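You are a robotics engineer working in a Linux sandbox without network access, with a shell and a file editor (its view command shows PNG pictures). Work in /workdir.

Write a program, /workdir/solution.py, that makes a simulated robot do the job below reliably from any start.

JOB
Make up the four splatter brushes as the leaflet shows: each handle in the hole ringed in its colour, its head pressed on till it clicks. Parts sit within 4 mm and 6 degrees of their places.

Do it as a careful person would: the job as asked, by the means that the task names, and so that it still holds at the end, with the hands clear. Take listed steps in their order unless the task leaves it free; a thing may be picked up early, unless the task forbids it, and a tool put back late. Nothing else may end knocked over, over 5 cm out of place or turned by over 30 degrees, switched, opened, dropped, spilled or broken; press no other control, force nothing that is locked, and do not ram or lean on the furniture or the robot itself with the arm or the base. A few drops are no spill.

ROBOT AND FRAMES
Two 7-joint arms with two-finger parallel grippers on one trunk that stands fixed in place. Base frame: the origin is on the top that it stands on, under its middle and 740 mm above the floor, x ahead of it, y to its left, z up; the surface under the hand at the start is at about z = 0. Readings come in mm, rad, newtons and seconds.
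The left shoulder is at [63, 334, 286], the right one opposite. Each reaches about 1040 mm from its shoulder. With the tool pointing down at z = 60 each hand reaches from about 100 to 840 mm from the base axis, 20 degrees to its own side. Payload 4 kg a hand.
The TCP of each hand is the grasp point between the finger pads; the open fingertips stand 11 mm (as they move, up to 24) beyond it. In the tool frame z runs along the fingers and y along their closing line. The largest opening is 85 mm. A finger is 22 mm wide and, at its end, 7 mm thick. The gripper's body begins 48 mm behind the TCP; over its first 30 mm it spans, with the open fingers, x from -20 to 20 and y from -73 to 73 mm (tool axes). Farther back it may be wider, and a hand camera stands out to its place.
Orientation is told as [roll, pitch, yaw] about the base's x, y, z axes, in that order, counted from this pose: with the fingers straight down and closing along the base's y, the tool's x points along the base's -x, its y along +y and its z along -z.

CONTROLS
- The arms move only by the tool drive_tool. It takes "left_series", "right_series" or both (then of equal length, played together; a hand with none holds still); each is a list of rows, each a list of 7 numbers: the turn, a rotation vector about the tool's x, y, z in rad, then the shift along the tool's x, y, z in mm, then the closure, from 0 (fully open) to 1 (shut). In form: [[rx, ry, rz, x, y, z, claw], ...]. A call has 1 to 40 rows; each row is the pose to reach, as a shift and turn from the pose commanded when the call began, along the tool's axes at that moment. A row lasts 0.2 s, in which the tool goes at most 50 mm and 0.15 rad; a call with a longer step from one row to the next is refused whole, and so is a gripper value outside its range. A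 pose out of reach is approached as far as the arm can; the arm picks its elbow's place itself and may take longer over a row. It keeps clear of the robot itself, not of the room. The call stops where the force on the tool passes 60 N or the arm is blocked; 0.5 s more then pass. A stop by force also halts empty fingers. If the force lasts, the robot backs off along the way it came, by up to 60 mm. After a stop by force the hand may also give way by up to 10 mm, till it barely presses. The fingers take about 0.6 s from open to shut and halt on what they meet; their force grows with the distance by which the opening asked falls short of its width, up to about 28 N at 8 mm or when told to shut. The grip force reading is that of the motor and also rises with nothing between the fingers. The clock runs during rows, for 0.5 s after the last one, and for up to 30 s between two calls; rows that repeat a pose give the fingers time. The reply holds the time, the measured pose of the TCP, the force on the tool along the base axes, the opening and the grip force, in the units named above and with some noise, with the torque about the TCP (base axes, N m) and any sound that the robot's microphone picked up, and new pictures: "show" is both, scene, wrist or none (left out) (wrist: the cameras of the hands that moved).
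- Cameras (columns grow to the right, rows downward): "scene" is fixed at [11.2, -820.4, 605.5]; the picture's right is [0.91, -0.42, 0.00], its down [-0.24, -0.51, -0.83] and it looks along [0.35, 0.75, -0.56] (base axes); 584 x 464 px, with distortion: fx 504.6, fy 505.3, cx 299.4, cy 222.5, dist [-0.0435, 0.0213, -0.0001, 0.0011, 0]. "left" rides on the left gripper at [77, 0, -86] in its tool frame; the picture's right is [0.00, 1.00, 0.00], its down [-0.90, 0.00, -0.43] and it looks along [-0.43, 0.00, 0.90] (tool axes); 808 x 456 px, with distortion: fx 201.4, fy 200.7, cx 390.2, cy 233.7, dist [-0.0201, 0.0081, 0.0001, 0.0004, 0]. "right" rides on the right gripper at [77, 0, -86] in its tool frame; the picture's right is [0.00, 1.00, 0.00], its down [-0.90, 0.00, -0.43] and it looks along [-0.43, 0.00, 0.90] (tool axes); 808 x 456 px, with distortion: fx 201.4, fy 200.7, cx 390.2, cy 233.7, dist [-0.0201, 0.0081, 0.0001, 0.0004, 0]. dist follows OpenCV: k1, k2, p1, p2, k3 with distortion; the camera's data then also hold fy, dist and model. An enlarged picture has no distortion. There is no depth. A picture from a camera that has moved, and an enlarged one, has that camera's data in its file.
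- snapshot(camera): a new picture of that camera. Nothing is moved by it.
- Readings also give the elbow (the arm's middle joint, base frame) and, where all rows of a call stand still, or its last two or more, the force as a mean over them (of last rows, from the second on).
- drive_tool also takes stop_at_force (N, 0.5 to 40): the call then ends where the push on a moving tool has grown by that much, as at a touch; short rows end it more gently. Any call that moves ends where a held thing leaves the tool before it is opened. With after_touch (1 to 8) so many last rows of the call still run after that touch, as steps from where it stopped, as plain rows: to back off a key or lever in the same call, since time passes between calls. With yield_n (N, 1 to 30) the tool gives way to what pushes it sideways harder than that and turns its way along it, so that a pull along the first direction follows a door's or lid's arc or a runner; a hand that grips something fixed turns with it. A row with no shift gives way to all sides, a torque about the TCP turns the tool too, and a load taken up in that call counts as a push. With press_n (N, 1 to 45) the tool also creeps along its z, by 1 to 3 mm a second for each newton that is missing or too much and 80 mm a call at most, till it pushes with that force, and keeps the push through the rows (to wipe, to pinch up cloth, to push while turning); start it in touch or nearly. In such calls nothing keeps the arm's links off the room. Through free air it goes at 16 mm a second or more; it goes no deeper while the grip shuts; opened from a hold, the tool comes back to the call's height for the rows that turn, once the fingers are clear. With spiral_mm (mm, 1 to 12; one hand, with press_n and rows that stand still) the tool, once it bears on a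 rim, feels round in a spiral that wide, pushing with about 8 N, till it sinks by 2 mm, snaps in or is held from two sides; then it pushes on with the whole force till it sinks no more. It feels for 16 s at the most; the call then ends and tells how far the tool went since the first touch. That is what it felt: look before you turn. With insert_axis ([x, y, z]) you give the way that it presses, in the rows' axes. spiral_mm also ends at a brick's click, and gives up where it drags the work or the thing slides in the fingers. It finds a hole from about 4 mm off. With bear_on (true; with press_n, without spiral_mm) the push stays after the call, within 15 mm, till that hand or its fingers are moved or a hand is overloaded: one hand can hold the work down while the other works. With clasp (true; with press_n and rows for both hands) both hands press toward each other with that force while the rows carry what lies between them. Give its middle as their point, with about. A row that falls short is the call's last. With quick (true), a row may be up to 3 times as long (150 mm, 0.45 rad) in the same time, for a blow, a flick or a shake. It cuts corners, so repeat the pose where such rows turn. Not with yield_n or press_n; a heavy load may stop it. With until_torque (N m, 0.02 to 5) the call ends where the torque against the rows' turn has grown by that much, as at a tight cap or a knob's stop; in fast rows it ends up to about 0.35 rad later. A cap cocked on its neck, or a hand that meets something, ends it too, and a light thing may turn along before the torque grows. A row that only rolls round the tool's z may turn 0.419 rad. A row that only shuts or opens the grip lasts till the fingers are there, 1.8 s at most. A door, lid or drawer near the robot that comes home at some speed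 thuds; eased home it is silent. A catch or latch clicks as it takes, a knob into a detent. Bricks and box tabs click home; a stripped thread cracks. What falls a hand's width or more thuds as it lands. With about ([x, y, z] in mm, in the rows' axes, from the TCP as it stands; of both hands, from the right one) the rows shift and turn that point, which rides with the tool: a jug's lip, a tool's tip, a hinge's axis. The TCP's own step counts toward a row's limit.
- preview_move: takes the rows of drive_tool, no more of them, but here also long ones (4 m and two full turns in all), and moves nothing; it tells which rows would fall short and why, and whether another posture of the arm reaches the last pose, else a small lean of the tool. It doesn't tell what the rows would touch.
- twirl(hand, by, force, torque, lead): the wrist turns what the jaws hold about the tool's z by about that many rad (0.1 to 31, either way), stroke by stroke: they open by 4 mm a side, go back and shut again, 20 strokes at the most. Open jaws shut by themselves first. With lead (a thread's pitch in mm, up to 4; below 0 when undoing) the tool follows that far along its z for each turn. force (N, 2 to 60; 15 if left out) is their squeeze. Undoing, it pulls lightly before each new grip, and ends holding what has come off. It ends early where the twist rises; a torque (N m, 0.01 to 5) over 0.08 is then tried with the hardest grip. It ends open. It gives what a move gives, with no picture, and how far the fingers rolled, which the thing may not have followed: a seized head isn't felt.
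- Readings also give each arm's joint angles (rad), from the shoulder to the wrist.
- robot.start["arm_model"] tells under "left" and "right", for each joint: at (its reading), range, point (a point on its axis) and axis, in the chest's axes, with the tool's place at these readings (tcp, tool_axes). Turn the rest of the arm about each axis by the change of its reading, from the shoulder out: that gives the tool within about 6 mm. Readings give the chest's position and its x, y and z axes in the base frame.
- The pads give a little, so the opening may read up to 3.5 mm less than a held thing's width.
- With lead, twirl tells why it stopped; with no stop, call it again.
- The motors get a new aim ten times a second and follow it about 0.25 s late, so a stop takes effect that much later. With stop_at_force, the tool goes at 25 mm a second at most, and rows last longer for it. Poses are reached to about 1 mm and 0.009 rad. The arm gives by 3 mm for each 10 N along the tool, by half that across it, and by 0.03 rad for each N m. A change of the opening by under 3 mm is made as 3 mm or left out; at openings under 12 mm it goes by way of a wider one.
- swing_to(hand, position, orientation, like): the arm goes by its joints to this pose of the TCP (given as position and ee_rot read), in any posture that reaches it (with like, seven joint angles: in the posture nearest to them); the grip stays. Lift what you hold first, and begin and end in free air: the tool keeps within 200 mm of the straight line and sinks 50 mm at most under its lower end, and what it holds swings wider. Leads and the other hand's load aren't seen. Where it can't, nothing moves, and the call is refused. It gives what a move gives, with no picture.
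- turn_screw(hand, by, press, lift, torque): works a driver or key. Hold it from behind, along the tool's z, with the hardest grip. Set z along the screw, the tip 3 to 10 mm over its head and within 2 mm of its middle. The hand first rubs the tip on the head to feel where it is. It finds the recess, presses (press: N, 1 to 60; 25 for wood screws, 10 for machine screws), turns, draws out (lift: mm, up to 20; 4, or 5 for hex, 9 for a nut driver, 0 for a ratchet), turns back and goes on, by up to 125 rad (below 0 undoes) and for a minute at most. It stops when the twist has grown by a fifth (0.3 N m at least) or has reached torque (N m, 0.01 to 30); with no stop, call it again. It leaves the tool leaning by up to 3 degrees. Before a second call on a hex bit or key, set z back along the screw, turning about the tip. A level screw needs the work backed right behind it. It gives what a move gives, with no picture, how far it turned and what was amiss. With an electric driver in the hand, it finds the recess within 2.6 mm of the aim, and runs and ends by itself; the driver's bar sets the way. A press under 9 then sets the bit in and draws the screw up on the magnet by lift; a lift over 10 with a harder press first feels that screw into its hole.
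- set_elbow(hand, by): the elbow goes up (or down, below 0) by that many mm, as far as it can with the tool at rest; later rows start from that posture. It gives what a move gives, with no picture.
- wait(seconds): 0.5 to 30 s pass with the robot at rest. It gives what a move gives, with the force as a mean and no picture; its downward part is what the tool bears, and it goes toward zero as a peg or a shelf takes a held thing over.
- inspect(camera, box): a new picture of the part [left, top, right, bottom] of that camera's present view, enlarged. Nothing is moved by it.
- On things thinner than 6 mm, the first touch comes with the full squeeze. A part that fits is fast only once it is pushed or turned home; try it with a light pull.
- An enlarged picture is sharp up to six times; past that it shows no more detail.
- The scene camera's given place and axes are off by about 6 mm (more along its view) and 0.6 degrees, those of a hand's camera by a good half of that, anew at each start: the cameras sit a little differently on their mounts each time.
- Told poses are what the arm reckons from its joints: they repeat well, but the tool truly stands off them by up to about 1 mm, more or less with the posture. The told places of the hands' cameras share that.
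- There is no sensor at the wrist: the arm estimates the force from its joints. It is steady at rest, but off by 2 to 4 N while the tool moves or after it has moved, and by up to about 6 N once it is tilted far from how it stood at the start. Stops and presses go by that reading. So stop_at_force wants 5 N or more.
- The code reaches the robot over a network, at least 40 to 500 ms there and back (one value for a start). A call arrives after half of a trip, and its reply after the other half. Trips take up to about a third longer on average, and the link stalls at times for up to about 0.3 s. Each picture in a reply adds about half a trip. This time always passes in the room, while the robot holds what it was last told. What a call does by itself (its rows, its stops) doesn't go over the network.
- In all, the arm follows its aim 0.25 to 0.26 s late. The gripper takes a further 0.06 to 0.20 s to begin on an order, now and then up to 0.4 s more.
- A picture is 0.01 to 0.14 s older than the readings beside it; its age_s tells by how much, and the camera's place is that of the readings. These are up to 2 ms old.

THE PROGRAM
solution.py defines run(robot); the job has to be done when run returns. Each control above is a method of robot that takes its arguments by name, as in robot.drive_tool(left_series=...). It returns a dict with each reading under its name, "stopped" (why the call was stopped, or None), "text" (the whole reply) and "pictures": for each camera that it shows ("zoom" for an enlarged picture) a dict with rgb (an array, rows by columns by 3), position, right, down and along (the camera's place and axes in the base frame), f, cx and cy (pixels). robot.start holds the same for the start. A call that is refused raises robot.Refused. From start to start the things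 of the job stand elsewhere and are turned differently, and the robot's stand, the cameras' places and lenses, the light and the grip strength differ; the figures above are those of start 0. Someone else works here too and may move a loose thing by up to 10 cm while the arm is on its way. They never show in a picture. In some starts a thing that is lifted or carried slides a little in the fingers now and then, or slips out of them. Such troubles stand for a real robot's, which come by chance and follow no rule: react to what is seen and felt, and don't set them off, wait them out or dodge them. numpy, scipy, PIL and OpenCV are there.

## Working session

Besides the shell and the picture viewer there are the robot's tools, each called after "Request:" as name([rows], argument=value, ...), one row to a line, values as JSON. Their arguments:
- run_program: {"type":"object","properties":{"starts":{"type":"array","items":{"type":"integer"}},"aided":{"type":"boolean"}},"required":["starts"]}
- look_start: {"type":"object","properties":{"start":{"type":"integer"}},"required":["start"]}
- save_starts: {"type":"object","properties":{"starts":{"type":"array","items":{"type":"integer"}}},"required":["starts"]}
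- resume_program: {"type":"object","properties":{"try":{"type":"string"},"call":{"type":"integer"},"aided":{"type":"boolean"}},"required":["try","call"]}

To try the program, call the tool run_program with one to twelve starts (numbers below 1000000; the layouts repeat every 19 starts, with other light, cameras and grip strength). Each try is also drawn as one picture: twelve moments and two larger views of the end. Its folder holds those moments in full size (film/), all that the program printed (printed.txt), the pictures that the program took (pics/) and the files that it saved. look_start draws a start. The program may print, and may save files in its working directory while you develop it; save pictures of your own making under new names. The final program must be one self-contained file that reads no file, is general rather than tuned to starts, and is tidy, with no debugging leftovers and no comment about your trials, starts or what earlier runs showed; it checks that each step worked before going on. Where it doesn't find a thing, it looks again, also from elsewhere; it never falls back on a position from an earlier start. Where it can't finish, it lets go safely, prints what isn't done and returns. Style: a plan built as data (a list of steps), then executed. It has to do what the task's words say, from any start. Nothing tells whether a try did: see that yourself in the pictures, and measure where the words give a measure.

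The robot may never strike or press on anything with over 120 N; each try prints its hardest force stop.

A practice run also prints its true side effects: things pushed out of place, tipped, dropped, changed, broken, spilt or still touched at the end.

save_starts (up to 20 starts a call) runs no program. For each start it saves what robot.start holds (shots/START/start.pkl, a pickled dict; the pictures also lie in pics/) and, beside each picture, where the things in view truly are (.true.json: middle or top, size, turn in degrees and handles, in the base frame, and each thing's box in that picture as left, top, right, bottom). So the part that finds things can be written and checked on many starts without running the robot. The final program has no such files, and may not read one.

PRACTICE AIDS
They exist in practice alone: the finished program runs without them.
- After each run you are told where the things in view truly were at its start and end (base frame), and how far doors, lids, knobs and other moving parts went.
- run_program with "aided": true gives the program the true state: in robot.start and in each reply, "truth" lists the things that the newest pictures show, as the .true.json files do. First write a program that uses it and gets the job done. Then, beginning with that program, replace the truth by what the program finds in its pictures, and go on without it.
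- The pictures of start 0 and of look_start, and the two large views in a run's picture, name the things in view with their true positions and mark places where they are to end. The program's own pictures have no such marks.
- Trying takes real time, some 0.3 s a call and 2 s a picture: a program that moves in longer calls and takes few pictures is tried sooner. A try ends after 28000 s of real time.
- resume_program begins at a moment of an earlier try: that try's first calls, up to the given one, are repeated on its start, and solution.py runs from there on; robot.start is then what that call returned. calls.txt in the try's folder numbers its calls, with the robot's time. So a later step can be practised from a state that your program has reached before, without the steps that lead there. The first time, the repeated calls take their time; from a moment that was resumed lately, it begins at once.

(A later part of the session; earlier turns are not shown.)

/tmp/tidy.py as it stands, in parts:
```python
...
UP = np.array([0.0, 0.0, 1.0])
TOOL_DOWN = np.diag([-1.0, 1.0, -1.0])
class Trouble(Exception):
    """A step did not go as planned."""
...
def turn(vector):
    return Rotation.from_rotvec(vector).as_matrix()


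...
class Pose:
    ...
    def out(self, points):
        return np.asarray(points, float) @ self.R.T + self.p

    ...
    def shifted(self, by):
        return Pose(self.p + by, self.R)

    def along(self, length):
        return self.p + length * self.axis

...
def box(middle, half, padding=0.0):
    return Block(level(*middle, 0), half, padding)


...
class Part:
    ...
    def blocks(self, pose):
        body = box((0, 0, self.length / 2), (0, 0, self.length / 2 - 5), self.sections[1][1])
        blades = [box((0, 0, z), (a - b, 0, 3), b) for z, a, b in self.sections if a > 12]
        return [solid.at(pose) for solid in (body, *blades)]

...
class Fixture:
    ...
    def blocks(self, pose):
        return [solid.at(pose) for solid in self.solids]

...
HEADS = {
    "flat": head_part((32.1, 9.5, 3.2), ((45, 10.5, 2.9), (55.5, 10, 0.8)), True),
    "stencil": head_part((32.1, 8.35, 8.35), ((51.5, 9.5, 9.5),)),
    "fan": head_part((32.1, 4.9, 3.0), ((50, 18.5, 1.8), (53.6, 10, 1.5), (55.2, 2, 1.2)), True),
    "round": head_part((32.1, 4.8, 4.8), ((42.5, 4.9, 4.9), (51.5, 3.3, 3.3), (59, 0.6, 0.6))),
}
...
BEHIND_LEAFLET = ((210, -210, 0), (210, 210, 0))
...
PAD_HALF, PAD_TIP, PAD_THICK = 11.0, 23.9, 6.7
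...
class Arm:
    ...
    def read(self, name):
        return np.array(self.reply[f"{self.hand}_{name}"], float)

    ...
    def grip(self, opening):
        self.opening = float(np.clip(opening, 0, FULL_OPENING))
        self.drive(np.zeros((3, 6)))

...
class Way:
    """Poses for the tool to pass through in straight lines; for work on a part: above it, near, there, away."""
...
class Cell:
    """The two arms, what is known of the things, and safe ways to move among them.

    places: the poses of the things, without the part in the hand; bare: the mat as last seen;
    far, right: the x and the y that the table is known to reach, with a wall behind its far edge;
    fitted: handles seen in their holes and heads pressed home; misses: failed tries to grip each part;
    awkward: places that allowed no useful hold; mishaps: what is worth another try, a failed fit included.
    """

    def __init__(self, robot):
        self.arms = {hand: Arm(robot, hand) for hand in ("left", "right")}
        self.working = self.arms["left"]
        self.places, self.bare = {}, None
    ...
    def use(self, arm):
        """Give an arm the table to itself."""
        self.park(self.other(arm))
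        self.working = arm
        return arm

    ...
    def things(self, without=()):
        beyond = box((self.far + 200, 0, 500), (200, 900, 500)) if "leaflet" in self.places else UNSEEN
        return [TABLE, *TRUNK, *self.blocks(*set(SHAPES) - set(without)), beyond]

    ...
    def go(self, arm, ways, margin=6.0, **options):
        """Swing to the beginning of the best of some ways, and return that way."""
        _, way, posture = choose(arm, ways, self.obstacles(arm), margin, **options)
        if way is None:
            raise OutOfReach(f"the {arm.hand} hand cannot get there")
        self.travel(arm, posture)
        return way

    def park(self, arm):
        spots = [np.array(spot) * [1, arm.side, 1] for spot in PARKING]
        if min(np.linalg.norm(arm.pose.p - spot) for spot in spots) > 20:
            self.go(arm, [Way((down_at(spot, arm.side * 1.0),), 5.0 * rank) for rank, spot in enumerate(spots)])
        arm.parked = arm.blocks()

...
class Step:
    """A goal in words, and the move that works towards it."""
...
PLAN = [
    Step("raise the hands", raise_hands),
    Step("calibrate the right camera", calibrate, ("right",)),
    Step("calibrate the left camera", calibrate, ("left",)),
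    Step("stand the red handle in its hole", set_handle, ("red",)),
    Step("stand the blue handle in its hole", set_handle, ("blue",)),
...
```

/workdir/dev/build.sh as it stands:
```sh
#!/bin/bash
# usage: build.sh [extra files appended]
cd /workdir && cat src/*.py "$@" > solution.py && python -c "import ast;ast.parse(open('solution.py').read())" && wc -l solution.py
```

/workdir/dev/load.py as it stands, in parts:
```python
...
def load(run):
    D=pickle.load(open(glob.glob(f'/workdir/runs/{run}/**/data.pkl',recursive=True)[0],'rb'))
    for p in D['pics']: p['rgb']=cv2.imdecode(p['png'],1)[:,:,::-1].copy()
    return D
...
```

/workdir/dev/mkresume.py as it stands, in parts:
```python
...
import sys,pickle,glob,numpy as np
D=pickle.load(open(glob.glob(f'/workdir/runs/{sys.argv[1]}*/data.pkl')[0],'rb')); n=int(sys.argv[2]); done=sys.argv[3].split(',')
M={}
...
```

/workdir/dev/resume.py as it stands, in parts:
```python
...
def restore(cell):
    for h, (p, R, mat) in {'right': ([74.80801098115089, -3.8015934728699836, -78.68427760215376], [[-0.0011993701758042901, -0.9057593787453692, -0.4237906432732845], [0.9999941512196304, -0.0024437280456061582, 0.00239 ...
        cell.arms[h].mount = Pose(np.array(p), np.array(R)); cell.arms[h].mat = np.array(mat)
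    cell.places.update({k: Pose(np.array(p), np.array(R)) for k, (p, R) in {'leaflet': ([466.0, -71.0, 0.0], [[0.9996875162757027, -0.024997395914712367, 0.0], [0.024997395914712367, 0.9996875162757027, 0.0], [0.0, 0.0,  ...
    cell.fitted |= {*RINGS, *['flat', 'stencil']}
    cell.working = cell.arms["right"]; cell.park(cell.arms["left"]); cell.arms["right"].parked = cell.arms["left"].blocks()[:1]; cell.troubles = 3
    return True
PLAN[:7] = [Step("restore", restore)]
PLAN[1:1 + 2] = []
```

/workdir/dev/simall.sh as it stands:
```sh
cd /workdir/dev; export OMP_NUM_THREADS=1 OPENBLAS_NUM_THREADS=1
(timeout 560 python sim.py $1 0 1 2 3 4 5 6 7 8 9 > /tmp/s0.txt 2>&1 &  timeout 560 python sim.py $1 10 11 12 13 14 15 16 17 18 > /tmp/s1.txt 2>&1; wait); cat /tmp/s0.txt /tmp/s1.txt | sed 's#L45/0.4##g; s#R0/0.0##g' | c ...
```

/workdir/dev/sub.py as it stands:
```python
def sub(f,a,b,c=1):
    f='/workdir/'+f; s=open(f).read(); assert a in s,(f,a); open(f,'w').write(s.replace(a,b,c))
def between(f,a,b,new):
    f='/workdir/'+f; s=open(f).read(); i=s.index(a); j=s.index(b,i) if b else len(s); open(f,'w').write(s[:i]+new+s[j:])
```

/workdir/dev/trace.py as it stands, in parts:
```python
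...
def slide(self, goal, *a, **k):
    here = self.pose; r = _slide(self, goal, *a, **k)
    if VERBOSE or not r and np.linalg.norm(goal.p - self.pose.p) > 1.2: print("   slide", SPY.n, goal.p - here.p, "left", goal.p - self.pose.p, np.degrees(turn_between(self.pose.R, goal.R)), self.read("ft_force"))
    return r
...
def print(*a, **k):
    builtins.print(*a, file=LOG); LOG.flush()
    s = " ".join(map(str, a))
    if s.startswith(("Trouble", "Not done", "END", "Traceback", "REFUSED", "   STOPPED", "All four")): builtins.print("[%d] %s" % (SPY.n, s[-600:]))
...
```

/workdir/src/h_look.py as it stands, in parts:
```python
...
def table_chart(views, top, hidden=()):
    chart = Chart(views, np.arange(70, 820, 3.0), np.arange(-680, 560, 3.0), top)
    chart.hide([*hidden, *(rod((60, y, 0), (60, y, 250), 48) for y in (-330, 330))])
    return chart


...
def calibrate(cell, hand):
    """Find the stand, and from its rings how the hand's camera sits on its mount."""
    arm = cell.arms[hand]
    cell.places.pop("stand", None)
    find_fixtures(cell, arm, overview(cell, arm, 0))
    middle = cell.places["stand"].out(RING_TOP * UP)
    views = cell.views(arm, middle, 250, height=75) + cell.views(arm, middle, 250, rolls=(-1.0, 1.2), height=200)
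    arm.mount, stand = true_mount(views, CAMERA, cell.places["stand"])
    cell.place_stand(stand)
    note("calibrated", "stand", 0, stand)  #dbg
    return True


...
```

```bash
cd /workdir && python - <<'P'
import pickle,glob
for s in (345,344,352,343):
    D=pickle.load(open(f'runs/064_start{s}/data.pkl','rb'))
    print(s,[round(n['values'],2) for n in D['notes'] if n['tag']=='fixture' and n['name']=='leaflet'])
exec(open('/workdir/dev/sub.py').read())
sub('src/h_look.py','np.arange(-680, 560, 3.0)','np.arange(-719, 560, 3.0)')
sub('dev/mkresume.py',"done=sys.argv[3].split(',')","done=[h for h in sys.argv[3].split(',') if h]")
sub('dev/mkresume.py',"cell.troubles = 3","cell.troubles = 3; cell.far = max(cell.places['leaflet'].out(BEHIND_LEAFLET)[:, 0]); cell.right = -480.0")
sub('dev/mkresume.py','cell.working = cell.arms["right"]; cell.park(cell.arms["left"]); cell.arms["right"].parked = cell.arms["left"].blocks()[:1]; cell.troubles = 3;','cell.troubles = 3;')
sub('dev/mkresume.py','''    return True
PLAN[:7]''','''    cell.working = cell.arms["right"]; cell.park(cell.arms["left"]); cell.arms["right"].parked = cell.arms["left"].blocks()[:1]
    return True
PLAN[:7]''')
P
python dev/mkresume.py 066_start411 230 "" && cat > /tmp/probe.py <<'P'

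def probe(cell):
    arm = cell.use(cell.arms["right"]); arm.grip(5)
    R = turn([0, -1.0, 0]) @ TOOL_DOWN
    for y in (-400,):
        pose = Pose(np.array([640.0, y, 170]), R)
        cell.go(arm, [Way((pose,)), Way((Pose(pose.p, R @ turn(np.pi * UP)),))])
        r = arm.slide(arm.pose.shifted([140, 0, 0]), step=3.5, stop_at_force=6)
        print("Trouble PROBE", r, arm.pose.p, arm.pose.axis, "tips", arm.pose.out([[11, 0, PAD_TIP], [-11, 0, PAD_TIP]]), arm.read("ft_force"), cell.far)
        arm.slide(Pose(pose.p, arm.pose.R))
    arm.grip(85)
    return True
PLAN.insert(1, Step("probe", probe))
PLAN[3:] = []
P
bash dev/build.sh dev/trace.py dev/resume.py /tmp/probe.py; tail -12 dev/resume.py | cut -c1-200
```

```text
345 [0.68, 0.66, 0.59, 0.69]
344 [0.72, 0.71, 0.77, 0.75, 0.89, 0.74]
352 [0.69, 0.7, 0.71, 0.67]
343 [0.87, 0.86, 0.87, 0.88]
1990 solution.py
    s.start = dict(robot.start, pictures={h: robot.snapshot(camera=h)["pictures"][h] for h in ("left", "right")})
    return s
def restore(cell):
    for h, (p, R, mat) in {'right': ([78.97921122016048, 0.2773499190212865, -86.28366202610933], [[-0.0007733042638714351, -0.9039610306928192, -0.42761414498270683], [0.9999996983972902, -0.00072989
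        cell.arms[h].mount = Pose(np.array(p), np.array(R)); cell.arms[h].mat = np.array(mat)
    cell.places.update({k: Pose(np.array(p), np.array(R)) for k, (p, R) in {'leaflet': ([496.0, -98.0, 0.0], [[0.9987502603949664, -0.049979169270678366, 0.0], [0.049979169270678366, 0.998750260394966
    cell.fitted |= {*RINGS, *[]}
    cell.troubles = 3; cell.far = max(cell.places['leaflet'].out(BEHIND_LEAFLET)[:, 0]); cell.right = -480.0
    cell.working = cell.arms["right"]; cell.park(cell.arms["left"]); cell.arms["right"].parked = cell.arms["left"].blocks()[:1]
    return True
PLAN[:7] = [Step("restore", restore)]
PLAN[1:1 + 0] = []
```

Request:
resume_program(try="065_start411", call=286, aided=true)

```text
start 411: the program ran to its end; ended at 822 s after 23 calls; force stops 0; side effects: none; picture: runs/067_start411/film.png
truly, at the start (base frame, mm): brush stand middle [285.0, -12.0, 26.0], turned -11.0 degrees; red brush handle middle [320.0, 262.0, 25.0], turned 148.0 degrees; blue brush handle middle [232.0, 317.0, 25.0], turned 148.0 degrees; black brush handle middle [364.0, 235.0, 25.0], turned 148.0 degrees; yellow brush handle middle [276.0, 290.0, 25.0], turned 148.0 degrees; flat brush head middle [405.0, -271.0, 15.0], turned 89.0 degrees; stencil brush head middle [313.0, -224.0, 17.0], turned -152.0 degrees; fan brush head middle [321.0, -306.0, 16.0], turned -62.0 degrees; round brush head middle [238.0, -292.0, 11.0], turned 154.0 degrees; brush leaflet middle [592.0, -88.0, 133.0], turned -87.0 degrees; brush head board middle [338.0, -279.0, 9.0], turned -78.0 degrees; handle board middle [298.0, 276.0, 13.0], turned -122.0 degrees
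truly, at the end (base frame, mm): brush stand middle [285.0, -12.0, 26.0], turned -11.0 degrees; red brush handle middle [196.0, 5.0, 74.0], turned -153.0 degrees; blue brush handle middle [255.0, -6.0, 74.0], turned 117.0 degrees; black brush handle middle [315.0, -17.0, 74.0], turned -130.0 degrees; yellow brush handle middle [373.0, -28.0, 74.0], turned 119.0 degrees; flat brush head middle [705.0, -476.0, 28.0], turned -21.0 degrees; stencil brush head middle [313.0, -224.0, 17.0], turned -152.0 degrees; fan brush head middle [321.0, -306.0, 16.0], turned -62.0 degrees; round brush head middle [238.0, -292.0, 11.0], turned 154.0 degrees
[1] Trouble while trying to probe: the right hand cannot get there
[3] Trouble while trying to probe: the right hand cannot get there
[5] Trouble while trying to probe: the right hand cannot get there
[7] Trouble while trying to probe: the right hand cannot get there
[9] Trouble while trying to probe: the right hand cannot get there
[11] Trouble while trying to probe: the right hand cannot get there
[13] Trouble while trying to probe: the right hand cannot get there
[15] Trouble while trying to probe: the right hand cannot get there
[17] Trouble while trying to probe: the right hand cannot get there
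[19] Trouble while trying to probe: the right hand cannot get there
[21] Not done: probe
[21] Not done: press the flat head onto the red handle
[21] END 21 calls 0 pics 821.9 s; cpu 1
```

```bash
cd /workdir && cat > /tmp/probe.py <<'P'

def probe(cell):
    arm = cell.use(cell.arms["right"]); arm.grip(5)
    ways = [Way((Pose(np.array([670.0, y, z]), turn([0, -lean, 0]) @ TOOL_DOWN @ turn(roll * UP)),), 0, 5.0) for y in (-420, -560) for z in (130, 220) for lean in (0.6, 0.8) for roll in (0, np.pi)]
    pose = cell.go(arm, ways).poses[0]
    r = arm.slide(arm.pose.shifted([100, 0, 0]), step=2.5, stop_at_force=6)
    print("Trouble PROBE", r, arm.pose.p, arm.pose.axis, "tips", arm.pose.out([[11, 0, PAD_TIP], [-11, 0, PAD_TIP]]), arm.read("ft_force"), cell.far)
    arm.slide(Pose(pose.p, arm.pose.R))
    arm.grip(85)
    return True
PLAN.insert(1, Step("probe", probe))
PLAN[3:] = []
P
bash dev/build.sh dev/trace.py dev/resume.py /tmp/probe.py
```

```text
1988 solution.py
```

Request:
resume_program(try="065_start411", call=286, aided=true)

```text
start 411: the program ran to its end; ended at 1376 s after 183 calls; force stops 0; side effects: none; picture: runs/068_start411/film.png
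truly, at the start (base frame, mm): brush stand middle [285.0, -12.0, 26.0], turned -11.0 degrees; red brush handle middle [320.0, 262.0, 25.0], turned 148.0 degrees; blue brush handle middle [232.0, 317.0, 25.0], turned 148.0 degrees; black brush handle middle [364.0, 235.0, 25.0], turned 148.0 degrees; yellow brush handle middle [276.0, 290.0, 25.0], turned 148.0 degrees; flat brush head middle [405.0, -271.0, 15.0], turned 89.0 degrees; stencil brush head middle [313.0, -224.0, 17.0], turned -152.0 degrees; fan brush head middle [321.0, -306.0, 16.0], turned -62.0 degrees; round brush head middle [238.0, -292.0, 11.0], turned 154.0 degrees; brush leaflet middle [592.0, -88.0, 133.0], turned -87.0 degrees; brush head board middle [338.0, -279.0, 9.0], turned -78.0 degrees; handle board middle [298.0, 276.0, 13.0], turned -122.0 degrees
truly, at the end (base frame, mm): brush stand middle [285.0, -12.0, 26.0], turned -11.0 degrees; red brush handle middle [197.0, 5.0, 74.0], turned -153.0 degrees; blue brush handle middle [255.0, -6.0, 74.0], turned 117.0 degrees; black brush handle middle [315.0, -17.0, 74.0], turned -130.0 degrees; yellow brush handle middle [373.0, -28.0, 74.0], turned 119.0 degrees; flat brush head middle [197.0, 5.0, 143.0], turned -10.0 degrees; stencil brush head middle [313.0, -224.0, 17.0], turned -152.0 degrees; fan brush head middle [321.0, -306.0, 16.0], turned -62.0 degrees; round brush head middle [238.0, -292.0, 11.0], turned 154.0 degrees
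[4] Trouble PROBE stopped in row 25 (right hand): the force on the tool changed by as much as was asked; the commanded pose now lies on the row's line, as far along as the tool got [ 727.7 -420.2  219.8] [ 0.56 -0.   -0.83] tips [[ 732.04 -420.17  193.85]
 [ 750.23 -420.24  206.22]] [-2.   2.   0.8] 716.2331802297854
[181] All four brushes are made up.
[181] END 181 calls 62 pics 1376.0 s; cpu 118
```

```bash
cd /workdir && grep -v "slide" runs/068_start411/log.txt | cut -c1-200; python - <<'P'
import pickle,numpy as np
D=pickle.load(open('/workdir/runs/068_start411/data.pkl','rb'))
for k,p in enumerate(D['pics']): print(k,p['n'],p['hand'],np.round(p['tool'][0]),round(p['f']),end=' | ')
P
```

```text
Trouble PROBE stopped in row 25 (right hand): the force on the tool changed by as much as was asked; the commanded pose now lies on the row's line, as far along as the tool got [ 727.7 -420.2  219.8] 
 [ 750.23 -420.24  206.22]] [-2.   2.   0.8] 716.2331802297854
[13 p1 818s] follow stand [0.58 0.59 1.86] at [284.9 -12.7  -0. ] tilt 0.0 yaw -10.6 err [-0.1 -0.7] true tilt 0 yaw -11.0
[20 p4 842s] spot fan [0.19 0.26 0.37 0.14] at [ 321.8 -306.1   16.4] tilt 90.5 yaw -61.6 err [ 0.8 -0.1  0.4] true tilt 91 yaw -62.0
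[26 p7 865s] spot stencil [0.08 0.35 0.26 0.17] at [ 314.  -224.1   16.8] tilt 90.6 yaw -61.9 err [ 1.  -0.1 -0.2] true tilt 91 yaw -152.0
[32 p10 887s] spot round [0.06 0.19 0.25 0.37] at [ 238.8 -292.3   10.6] tilt 110.5 yaw -76.9 err [ 0.8 -0.3 -0.4] true tilt 111 yaw 154.0
[38 p13 910s] spot round [0.08 0.21 0.27 0.39] at [ 238.8 -292.3   10.8] tilt 110.6 yaw -76.9 err [ 0.8 -0.3 -0.2] true tilt 111 yaw 154.0
[44 p16 934s] spot round [-0.17  0.05  0.01  0.11] at [317.3 -30.4  16.8] tilt 87.4 yaw 169.7 err [ 79.3 261.6   5.8] true tilt 111 yaw 154.0
[50 p19 958s] spot round [-0.16  0.08  0.01  0.11] at [272.7 -44.1  13.3] tilt 95.9 yaw 79.0 err [ 34.7 247.9   2.3] true tilt 111 yaw 154.0
[56 p22 981s] spot stencil [-0.14  0.13  0.1   0.11] at [191.  -27.6  24.1] tilt 0.0 yaw 0.0 err [-122.   196.4    7.1] true tilt 91 yaw -152.0
[62 p25 1004s] spot stencil [ 0.    0.16 -0.59 -0.39] at [203.8 -15.   25.3] tilt 0.0 yaw 90.0 err [-109.2  209.     8.3] true tilt 91 yaw -152.0
[68 p28 1027s] spot stencil [-0.13  0.15  0.1  -2.4 ] at [367.8 -47.   24. ] tilt 0.0 yaw 0.0 err [ 54.8 177.    7. ] true tilt 91 yaw -152.0
[78 p31 1062s] spot fan [-0.04  0.11  0.12 -0.05] at [265.6 341.5  30.4] tilt 90.9 yaw 56.5 err [-55.4 647.5  14.4] true tilt 91 yaw -62.0
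[89 p35 1109s] follow stand [0.53 0.53 1.85] at [285.  -12.7   0.1] tilt 0.0 yaw -10.6 err [-0.  -0.7] true tilt 0 yaw -11.0
[96 p38 1135s] spot fan [0.26 0.27 0.4  0.18] at [ 322.  -305.9   16.2] tilt 90.7 yaw -61.8 err [1.  0.1 0.2] true tilt 91 yaw -62.0
[102 p41 1158s] spot stencil [0.1  0.36 0.28 0.18] at [ 314.1 -224.2   17. ] tilt 90.8 yaw -61.9 err [ 1.1 -0.2  0. ] true tilt 91 yaw -152.0
[108 p44 1180s] spot round [0.05 0.19 0.25 0.35] at [ 238.7 -292.5   10.4] tilt 110.5 yaw -77.7 err [ 0.7 -0.5 -0.6] true tilt 111 yaw 154.0
[115 p47 1208s] spot flat [ 0.42 -0.04  0.17 -0.17] at [ 705.5 -476.3   27.5] tilt 0.0 yaw -25.8 err [ 0.5 -0.3 -0.5] true tilt 0 yaw -21.0
[121 p50 1231s] upright flat 0.36 at [ 705.6 -476.3   28.4] tilt 0.0 yaw -25.7 err [ 0.6 -0.3  0.4] true tilt 0 yaw -21.0
[126 p51 1240s] pregrasp flat [ 0.41 -1.    6.8  55.    0.08 -0.15  0.08] at [ 705.6 -476.4   28.5] tilt 0.0 yaw -25.7 err [ 0.6 -0.4  0.5] true tilt 0 yaw -21.0
[128 p51 1245s] shut flat [16.8 -0.5  1.9  2.6] at [ 705.6 -476.4   28.5] tilt 0.0 yaw -25.7 err [-0.4 -0.4  0.5] true tilt 2 yaw -24.0
[135 p52 1268s] gauge flat [0.3  0.56 0.38 0.53 0.38] at [ 502.5 -394.3   77.2] tilt 0.5 yaw 90.1 err [ 0.5 -0.3  0.2] true tilt 2 yaw 92.0
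[137 p52 1274s] down flat [ 0.52  1.1  -2.3   1.7 ] at [ 502.4 -395.    28.3] tilt 0.1 yaw 90.0 err [0.4 0.  0.3] true tilt 1 yaw 92.0
[149 p55 1301s] upright flat 0.25 at [ 503.4 -394.5   27.3] tilt 0.0 yaw 103.2 err [ 0.4 -0.5 -0.7] true tilt 0 yaw 92.0
[152 p56 1307s] pregrasp flat [ 0.29 -1.    0.    0.   -0.39  0.29  0.02] at [ 503.2 -394.9   27.3] tilt 0.0 yaw 103.1 err [ 0.2 -0.9 -0.7] true tilt 0 yaw 92.0
[154 p56 1311s] shut flat [4.8 2.5 0.5 3.1] at [ 503.2 -394.9   27.3] tilt 0.0 yaw 103.1 err [ 0.2 -0.9 -0.7] true tilt 0 yaw 104.0
[159 p57 1326s] gauge flat [ 0.39  0.43  0.31 -1.36  0.48] at [195.9   6.3 193. ] tilt 0.6 yaw -10.8 err [-0.1  0.3  0. ] true tilt 0 yaw -10.0
[159 p57 1326s] spigot red [ 0.34 -0.87 -0.26  0.02] at [196.3   5.4  74. ] tilt 0.8 yaw -55.9 err [ 0.3  0.4 -0. ] true tilt 0 yaw -153.0
[161 p58 1328s] gauge flat [ 0.36  0.06  0.02 -0.15 -0.01] at [196.1   5.  176.1] tilt 0.2 yaw -10.7 err [ 0.1 -0.   1.1] true tilt 0 yaw -10.0
[161 p58 1328s] spigot red [ 0.33 -0.31  0.21  0.03] at [196.    5.4  74. ] tilt 0.7 yaw -55.9 err [ 0.   0.4 -0. ] true tilt 0 yaw -153.0
[162 p58 1334s] mount flat [ 5.19  2.1  -1.3   0.7 ] at [196.2   5.7 148.6] tilt 0.2 yaw -10.8 err [-0.8  0.7  0.6] true tilt 0 yaw -10.0
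[166 p58 1340s] press flat [ 1.   4.   4.8 -0.5  1.   9.6] at [196.4   5.7 143.3] tilt 0.2 yaw -10.7 err [-0.6  0.7  0.3] true tilt 1 yaw -10.0
[177 p61 1365s] upright flat 0.34 at [197.1   4.9 142.2] tilt 0.3 yaw -6.2 err [ 0.1 -0.1 -0.8] true tilt 0 yaw -10.0
All four brushes are made up.
END 181 calls 62 pics 1376.0 s; cpu 118
0 10 right [ 350. -230.  400.] 341 | 1 13 right [350. 231. 399.] 341 | 2 16 right [ 337. -299.  148.] 1058 | 3 18 right [ 337. -299.  148.] 1058 | 4 20 right [ 337. -299.  148.] 1058 | 5 22 right [ 322. -221.  148.] 1058 | 6 24 right [ 322. -221.  148.] 1058 | 7 26 right [ 322. -221.  148.] 1058 | 8 28 right [ 277. -284.   94.] 849 | 9 30 right [ 277. -284.   94.] 849 | 10 32 right [ 277. -284.   94.] 849 | 11 34 right [ 262. -287.  142.] 1058 | 12 36 right [ 262. -287.  142.] 1058 | 13 38 right [ 262. -287.  142.] 1058 | 14 40 right [334. -43. 208.] 1196 | 15 42 right [334. -44. 208.] 1196 | 16 44 right [334. -44. 208.] 1196 | 17 46 right [283. -35. 208.] 1196 | 18 48 right [284. -34. 209.] 1196 | 19 50 right [283. -35. 208.] 1196 | 20 52 right [216. -23. 208.] 1196 | 21 54 right [217. -24. 208.] 1196 | 22 56 right [217. -23. 208.] 1196 | 23 58 right [190. -17. 208.] 1196 | 24 60 right [190. -17. 208.] 1196 | 25 62 right [190. -17. 208.] 1196 | 26 64 right [364. -50. 208.] 1196 | 27 66 right [364. -50. 208.] 1196 | 28 68 right [364. -51. 208.] 1196 | 29 74 left [296. 346.  94.] 834 | 30 76 left [296. 347.  94.] 834 | 31 78 left [296. 347.  94.] 834 | 32 82 right [ 540. -450.  380.] 341 | 33 84 right [ 400. -380.  380.] 341 | 34 87 right [330. -60. 420.] 341 | 35 89 right [400. 180. 380.] 341 | 36 92 right [ 334. -299.  148.] 1046 | 37 94 right [ 334. -299.  148.] 1058 | 38 96 right [ 334. -299.  148.] 1058 | 39 98 right [ 319. -221.  148.] 1046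 | 40 100 right [ 319. -221.  148.] 1058 | 41 102 right [ 319. -221.  148.] 1046 | 42 104 right [ 274. -284.   94.] 841 | 43 106 right [ 275. -284.   94.] 856 | 44 108 right [ 275. -284.   94.] 849 | 45 111 right [ 646. -461.  128.] 1046 | 46 113 right [ 646. -461.  128.] 1058 | 47 115 right [ 646. -461.  128.] 1058 | 48 117 right [ 637. -461.  141.] 1198 | 49 119 right [ 637. -461.  141.] 1198 | 50 121 right [ 636. -461.  141.] 1198 | 51 126 right [ 654. -452.   52.] 866 | 52 135 right [ 502. -415.   75.] 638 | 53 145 right [ 503. -395.  111.] 1000 | 54 147 right [ 503. -395.  111.] 1000 | 55 149 right [ 502. -395.  111.] 1000 | 56 152 right [ 504. -394.  100.] 964 | 57 159 right [196.   6. 220.] 725 | 58 161 right [197.   5. 203.] 719 | 59 173 right [197.   6. 226.] 1000 | 60 175 right [196.   6. 227.] 1000 | 61 177 right [197.   6. 226.] 1012 | 
```

```bash
cd /workdir && python - <<'P'
exec(open('/workdir/dev/sub.py').read())
sub('src/f_cell.py','box((self.far + 200, 0, 500), (200, 900, 500))','box((self.far + 220, 0, 500), (200, 900, 500))')
sub('src/f_cell.py','with a wall behind its far edge;','with a wall just behind its far edge;')
P
cat > dev/faults6.py <<'P'

FAULT = {}
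_put_aside, _free_spots, _stand = put_aside, free_spots, places_to_stand
def put_aside(cell, arm):
    global free_spots, places_to_stand
    name = arm.load
    if name not in HEADS or name in FAULT: return _put_aside(cell, arm)
    FAULT[name] = 1
    rng = np.random.default_rng(int(abs(arm.pose.p[0] * 100)) % 10000)
    hi = cell.places["leaflet"].p[1] - 265
    spots = [np.array([cell.far - rng.uniform(15, 70), rng.uniform(cell.right + 30, hi), 0]) for _ in range(3)]
    if rng.random() < 0.25: spots = [np.array([rng.uniform(200, 600), cell.right + rng.uniform(28, 45), 0]) for _ in range(3)]
    free_spots = lambda *a: [(10.0 * k, s) for k, s in enumerate(spots)]
    if rng.random() < 0.65: places_to_stand = lambda *a: []
    try: _put_aside(cell, arm)
    finally: free_spots, places_to_stand = _free_spots, _stand
    p = cell.places.pop(name)
    cell.troubles -= 1 + int(rng.integers(2))
    raise Trouble("FAULT %s left at %s axis %s far %.0f right %.0f" % (name, np.round(p.along(16)), np.round(p.axis, 1), cell.far, cell.right))
P
bash dev/final.sh /tmp/tidy.py; V=1 bash dev/simall.sh 0; bash dev/build.sh dev/trace.py dev/faults6.py
```

```text
undefined set()
1878 lines; over 120: 0 max 120
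 0 red bluL52/0.7 bla yelL45/0.5 flaR60/0.4^(466,-188) fla steL65/3.1^(466,-188) ste fanR90/6.5_(475,-162) fanR60/1.4^(466,-188) fan rouR60/0.4^(466,-188) rou | sw213 hi261 21s
 1 redL60/3.9 bluL125/8.3_(370,216) bluL60/3.3 blaL60/1.8 yelR38/5.6 flaR60/0.0^(502,-296) fla steR125/8.3_(373,-0) steR60/0.0^(502,-296) ste fanR125/8.3_(488,-323) fanR65/2.2^(502,-296) fan rouR60/0.8^(502,-296) rou | sw258 hi261 39s
 2 red bluL52/2.0 bla yel flaR60/0.8^(520,-296) fla steR90/6.5_(544,-286) steR60/0.0^(520,-296) ste fanL60/3.3^(448,136) fan rouR45/4.7^(520,-296) rou | sw202 hi261 18s
 3 red blu blaL52/0.7 yel flaR60/4.8^(520,-296) fla steL60/2.5^(466,28) ste fanR60/0.0^(520,-296) fan rouR60/0.0^(520,-296) rou | sw215 hi292 18s
 4 redL52/0.7 blu blaL52/0.7 yel flaR60/0.8^(520,-404) fla steR60/0.5^(520,-404) ste fanR60/0.8^(520,-404) fan rouR65/0.6^(520,-404) rou | sw181 hi261 18s
 5 red bluL52/0.7 bla yelL52/0.7 flaR45/1.3^(520,-404) fla steR60/0.0^(394,-170) ste fanR60/0.8^(520,-404) fan rouR45/1.7^(520,-404) rou | sw186 hi292 20s
 6 red bluL52/0.7 bla yelL52/0.7 flaR60/0.4^(520,-422) fla steL60/2.5^(430,-98) ste fanR60/0.7^(430,-98) fan rouR60/0.8^(520,-422) rou | sw184 hi295 19s
 7 redL52/0.7 bluL45/0.6 blaL52/0.7 yel flaR110/9.6_(438,-126) flaR60/1.4^(412,-116) fla steR60/0.0^(502,-422) ste fanR110/7.7_(529,-419) fanR65/2.2^(502,-422) fan rouR60/0.8^(502,-422) rou | sw198 hi261 21s
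 8 red blu blaL60/1.3 yelL45/0.6 flaR60/0.0^(448,-458) fla steR60/0.0^(268,-152) steL0/2.5 fanR65/1.4^(484,-476) fan rouR45/0.9^(448,-458) rou | sw191 hi261 27s
 9 red blu blaL45/1.7 yelL38/1.8 flaR110/8.2_(356,-34) flaR60/1.4^(358,-62) fla steR125/8.6_(466,-394) steR65/3.5^(466,-386) ste fanR45/1.1^(466,-368) fan rouR55/0.3^(466,-368) rou | sw205 hi261 35s
10 redL52/0.7 blu bla yel flaR60/0.6^(520,-350) fla steR70/11.3_(544,-358) steR60/0.0^(520,-350) ste fanR125/8.3_(536,-372) fanR60/1.4^(520,-350) fan rouR60/0.8^(430,-8) rou | sw218 hi261 22s
11 red blu bla yelL60/1.3 flaR55/0.4^(502,-404) fla steL60/2.5^(250,10) ste fanR110/8.0_(527,-416) fanR65/2.2^(502,-404) fan rouR55/0.3^(502,-404) rou | sw221 hi261 22s
12 redL45/1.2 bluR52/3.2 bla yelL38/3.1 flaR90/6.5_(527,-416) flaR65/2.2^(502,-404) fla steR90/6.5_(526,-396) steR60/0.0^(502,-404) ste fanR110/7.7_(527,-416) fanR65/2.2^(502,-404) fan rouR125/8.3_(517,-430) rouR60/1.4^(502,-404) rou | sw220 hi261 27s
13 red bluL52/1.0 blaL52/0.7 yel flaR60/0.3^(502,-404) fla steR60/5.0^(502,-404) ste fanR45/0.9^(502,-386) fan rouR60/2.7^(502,-368) rou | sw204 hi264 19s
14 redL52/0.7 blu bla yel flaR90/6.5_(473,-145) flaR65/2.2^(448,-116) fla steR60/0.0^(448,-134) ste fanR60/0.0^(376,-134) fan rouL55/3.6^(412,-98) rou | sw201 hi261 26s
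15 redL45/0.5 blu blaL52/0.7 yel flaR90/6.5_(412,-34) flaR60/1.4^(340,-80) fla steR60/0.0^(358,-134) ste fanL60/4.6^(430,-26) fan rouR40/3.5^(412,-62) rou | sw196 hi261 24s
16 red bluL52/0.7 bla yel flaR60/0.3^(304,-134) fla steL55/3.3^(448,64) ste fanR65/5.2^(304,-134) fan rouR60/2.8^(520,-440) rou | sw178 hi267 17s
17 (short) redL52/0.7 blu blaL52/0.7 yelL52/0.7 flaR60/0.0^(520,-404) fla steR60/0.0^(520,-404) ste fanR60/0.0^(520,-404) fan rouR65/0.6^(520,-404) rou | sw197 hi305 17s
18 redL52/0.7 blu blaL52/0.7 yel flaR60/0.8^(466,-116) fla steR45/4.0^(466,-116) ste fanR90/6.8_(493,-111) fanR65/2.2^(466,-116) fan rouR110/7.7_(495,-110) rouR65/2.2^(466,-116) rou | sw202 hi261 20s
1979 solution.py
```

Request:
run_program(starts=[355,356,362,364], aided=true)

```text
start 355: the program ran to its end; ended at 1973 s after 744 calls; force stops 0; side effects: none; picture: runs/069_start355/film.png
truly, at the start (base frame, mm): brush stand middle [300.0, -151.0, 26.0], turned 29.0 degrees; red brush handle middle [314.0, 161.0, 25.0], turned -179.0 degrees; blue brush handle middle [210.0, 160.0, 25.0], turned -179.0 degrees; black brush handle middle [366.0, 161.0, 25.0], turned -179.0 degrees; yellow brush handle middle [262.0, 160.0, 25.0], turned -179.0 degrees; flat brush head middle [376.0, -371.0, 7.0], turned -11.0 degrees; stencil brush head middle [290.0, -402.0, 17.0], turned -67.0 degrees; fan brush head middle [319.0, -350.0, 15.0], turned -29.0 degrees; round brush head middle [272.0, -299.0, 15.0], turned 60.0 degrees; brush leaflet middle [564.0, -67.0, 133.0], turned -89.0 degrees; brush head board middle [259.0, -354.0, 9.0], turned -93.0 degrees; handle board middle [288.0, 160.0, 13.0], turned -89.0 degrees
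truly, at the end (base frame, mm): brush stand middle [300.0, -151.0, 26.0], turned 29.0 degrees; red brush handle middle [221.0, -194.0, 74.0], turned -111.0 degrees; blue brush handle middle [273.0, -166.0, 74.0], turned -131.0 degrees; black brush handle middle [326.0, -136.0, 74.0], turned -136.0 degrees; yellow brush handle middle [378.0, -108.0, 74.0], turned -113.0 degrees; flat brush head middle [221.0, -195.0, 143.0], turned -151.0 degrees; stencil brush head middle [273.0, -166.0, 142.0], turned -61.0 degrees; fan brush head middle [325.0, -137.0, 144.0], turned 29.0 degrees; round brush head middle [378.0, -108.0, 145.0], turned -106.0 degrees
[265] Trouble while trying to press the flat head onto the red handle: FAULT flat left at [ 540. -669.   16.] axis [0. 0. 1.] far 681 right -704
[347] Trouble while trying to press the stencil head onto the blue handle: FAULT stencil left at [ 627. -561.    9.] axis [-0.8  0.6  0. ] far 681 right -704
[465] Trouble while trying to press the fan head onto the black handle: FAULT fan left at [ 636. -427.    9.] axis [-0.7 -0.7 -0.1] far 682 right -704
[592] Trouble while trying to press the round head onto the yellow handle: FAULT round left at [ 632. -460.   16.] axis [ 0. -0.  1.] far 682 right -704
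[744] All four brushes are made up.
[744] END 744 calls 187 pics 1972.7 s; cpu 156

start 356: the program ran to its end; ended at 6416 s after 1827 calls; force stops 0; side effects: none; picture: runs/069_start356/film.png
truly, at the start (base frame, mm): brush stand middle [301.0, -20.0, 26.0], turned -115.0 degrees; red brush handle middle [371.0, 243.0, 25.0], turned 162.0 degrees; blue brush handle middle [273.0, 276.0, 25.0], turned 162.0 degrees; black brush handle middle [421.0, 227.0, 25.0], turned 162.0 degrees; yellow brush handle middle [322.0, 260.0, 25.0], turned 162.0 degrees; flat brush head middle [457.0, -318.0, 15.0], turned -69.0 degrees; stencil brush head middle [387.0, -375.0, 15.0], turned -58.0 degrees; fan brush head middle [324.0, -224.0, 11.0], turned 68.0 degrees; round brush head middle [307.0, -310.0, 13.0], turned 57.0 degrees; brush leaflet middle [640.0, -138.0, 133.0], turned -95.0 degrees; brush head board middle [398.0, -295.0, 9.0], turned -103.0 degrees; handle board middle [346.0, 251.0, 13.0], turned -108.0 degrees
truly, at the end (base frame, mm): brush stand middle [301.0, -20.0, 26.0], turned -115.0 degrees; red brush handle middle [338.0, 62.0, 74.0], turned -120.0 degrees; blue brush handle middle [313.0, 7.0, 74.0], turned 14.0 degrees; black brush handle middle [288.0, -47.0, 74.0], turned 13.0 degrees; yellow brush handle middle [263.0, -103.0, 74.0], turned 9.0 degrees; flat brush head middle [338.0, 62.0, 143.0], turned -115.0 degrees; stencil brush head middle [741.0, -410.0, 9.0], turned -77.0 degrees; fan brush head middle [324.0, -224.0, 11.0], turned 68.0 degrees; round brush head middle [307.0, -310.0, 13.0], turned 57.0 degrees; pink silk middle [113.0, 709.0, 17.0], its own corners [[138.0, 771.0, 0.0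], [152.0, 641.0, 0.0], [43.0, 609.0, 0.0], [46.0, 822.0, 2.0]], 43% lying open
[242] Trouble while trying to press the flat head onto the red handle: FAULT flat left at [ 724. -479.    8.] axis [-0.9  0.5 -0.1] far 767 right -653
[356] Trouble while trying to press the stencil head onto the blue handle: FAULT stencil left at [ 751. -407.    9.] axis [-1.  -0.2 -0. ] far 781 right -653
[656] Trouble while trying to press the stencil head onto the blue handle: the stencil head is nowhere to be seen
[884] Trouble while trying to press the stencil head onto the blue handle: the stencil head is nowhere to be seen
[1123] Trouble while trying to press the stencil head onto the blue handle: the stencil head is nowhere to be seen
[1223] Trouble while trying to press the stencil head onto the blue handle: no free way for the arm
[1521] Trouble while trying to press the stencil head onto the blue handle: the stencil head is nowhere to be seen
[1821] Trouble while trying to press the stencil head onto the blue handle: the stencil head is nowhere to be seen
[1827] Not done: press the stencil head onto the blue handle
[1827] Not done: press the fan head onto the black handle
[1827] Not done: press the round head onto the yellow handle
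[1827] Not done: check the flat brush once more
[1827] Not done: check the stencil brush once more
[1827] Not done: check the fan brush once more
[1827] END 1827 calls 624 pics 6416.1 s; cpu 943

start 362: the program ran to its end; ended at 2672 s after 984 calls; force stops 0; side effects: none; picture: runs/069_start362/film.png
truly, at the start (base frame, mm): brush stand middle [200.0, 101.0, 26.0], turned 126.0 degrees; red brush handle middle [292.0, 386.0, 25.0], turned 158.0 degrees; blue brush handle middle [196.0, 425.0, 25.0], turned 158.0 degrees; black brush handle middle [341.0, 367.0, 25.0], turned 158.0 degrees; yellow brush handle middle [244.0, 406.0, 25.0], turned 158.0 degrees; flat brush head middle [198.0, -88.0, 10.0], turned -152.0 degrees; stencil brush head middle [252.0, -232.0, 17.0], turned -57.0 degrees; fan brush head middle [200.0, -174.0, 13.0], turned -39.0 degrees; round brush head middle [414.0, -214.0, 7.0], turned -168.0 degrees; brush leaflet middle [549.0, 13.0, 133.0], turned -88.0 degrees; brush head board middle [285.0, -182.0, 9.0], turned -98.0 degrees; pink silk middle [13.0, 859.0, 17.0], its own corners [[39.0, 921.0, 0.0], [52.0, 791.0, 0.0], [-57.0, 759.0, 0.0], [-53.0, 972.0, 2.0]], 43% lying open
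truly, at the end (base frame, mm): brush stand middle [200.0, 101.0, 26.0], turned 126.0 degrees; red brush handle middle [252.0, 28.0, 74.0], turned -126.0 degrees; blue brush handle middle [217.0, 77.0, 74.0], turned -19.0 degrees; black brush handle middle [182.0, 126.0, 74.0], turned -150.0 degrees; yellow brush handle middle [147.0, 174.0, 74.0], turned -152.0 degrees; flat brush head middle [252.0, 28.0, 143.0], turned 126.0 degrees; stencil brush head middle [217.0, 77.0, 141.0], turned -150.0 degrees; fan brush head middle [182.0, 126.0, 143.0], turned 125.0 degrees; round brush head middle [147.0, 174.0, 145.0], turned -54.0 degrees
[272] Trouble while trying to press the flat head onto the red handle: FAULT flat left at [ 650. -310.   10.] axis [-1.   0.2 -0.1] far 669 right -500
[373] Trouble while trying to press the stencil head onto the blue handle: the stencil head is no longer where it was
[412] Trouble while trying to press the stencil head onto the blue handle: FAULT stencil left at [ 625. -376.    9.] axis [-0.6  0.8  0. ] far 682 right -503
[577] Trouble while trying to press the fan head onto the black handle: FAULT fan left at [ 624. -269.    9.] axis [ 0.6  0.8 -0.1] far 682 right -503
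[620]    STOPPED 620 swing_to stopped (right hand): the held thing left the tool; the commanded pose is now the measured one
[620] Trouble while trying to press the fan head onto the black handle: the swing was stopped: stopped (right hand): the held thing left the tool; the commanded pose is now the measured one
[651]    STOPPED 651 swing_to stopped (right hand): the held thing left the tool; the commanded pose is now the measured one
[651] Trouble while trying to press the fan head onto the black handle: the swing was stopped: stopped (right hand): the held thing left the tool; the commanded pose is now the measured one
[776] Trouble while trying to press the round head onto the yellow handle: FAULT round left at [ 629. -282.   16.] axis [0. 0. 1.] far 682 right -503
[984] All four brushes are made up.
[984] END 984 calls 248 pics 2671.8 s; cpu 243

start 364: the program ran to its end; ended at 2434 s after 827 calls; force stops 0; side effects: none; picture: runs/069_start364/film.png
truly, at the start (base frame, mm): brush stand middle [302.0, 89.0, 26.0], turned -144.0 degrees; red brush handle middle [446.0, 369.0, 25.0], turned -169.0 degrees; blue brush handle middle [344.0, 349.0, 25.0], turned -169.0 degrees; black brush handle middle [497.0, 378.0, 25.0], turned -169.0 degrees; yellow brush handle middle [395.0, 359.0, 25.0], turned -169.0 degrees; flat brush head middle [406.0, -64.0, 9.0], turned -81.0 degrees; stencil brush head middle [388.0, -130.0, 17.0], turned -135.0 degrees; fan brush head middle [458.0, -111.0, 15.0], turned -179.0 degrees; round brush head middle [283.0, -180.0, 10.0], turned -40.0 degrees; brush leaflet middle [655.0, 30.0, 133.0], turned -88.0 degrees; brush head board middle [385.0, -155.0, 9.0], turned -90.0 degrees; handle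 board middle [420.0, 363.0, 13.0], turned -79.0 degrees
truly, at the end (base frame, mm): brush stand middle [302.0, 89.0, 26.0], turned -144.0 degrees; red brush handle middle [375.0, 142.0, 74.0], turned -152.0 degrees; blue brush handle middle [326.0, 106.0, 74.0], turned 28.0 degrees; black brush handle middle [278.0, 72.0, 74.0], turned 31.0 degrees; yellow brush handle middle [229.0, 37.0, 74.0], turned 52.0 degrees; flat brush head middle [375.0, 142.0, 143.0], turned -144.0 degrees; stencil brush head middle [327.0, 107.0, 141.0], turned -32.0 degrees; fan brush head middle [278.0, 72.0, 143.0], turned -143.0 degrees; round brush head middle [229.0, 37.0, 145.0], turned 147.0 degrees
[245] Trouble while trying to press the flat head onto the red handle: FAULT flat left at [ 761. -448.   17.] axis [-0.  0.  1.] far 779 right -503
[407] Trouble while trying to press the stencil head onto the blue handle: FAULT stencil left at [ 304. -459.   15.] axis [-0. -0.  1.] far 779 right -503
[529] Trouble while trying to press the fan head onto the black handle: FAULT fan left at [ 750. -428.   10.] axis [-1.  -0.2 -0.1] far 781 right -503
[683] Trouble while trying to press the round head onto the yellow handle: FAULT round left at [ 732. -351.   17.] axis [-0. -0.  1.] far 781 right -503
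[827] All four brushes are made up.
[827] END 827 calls 213 pics 2433.4 s; cpu 178
```

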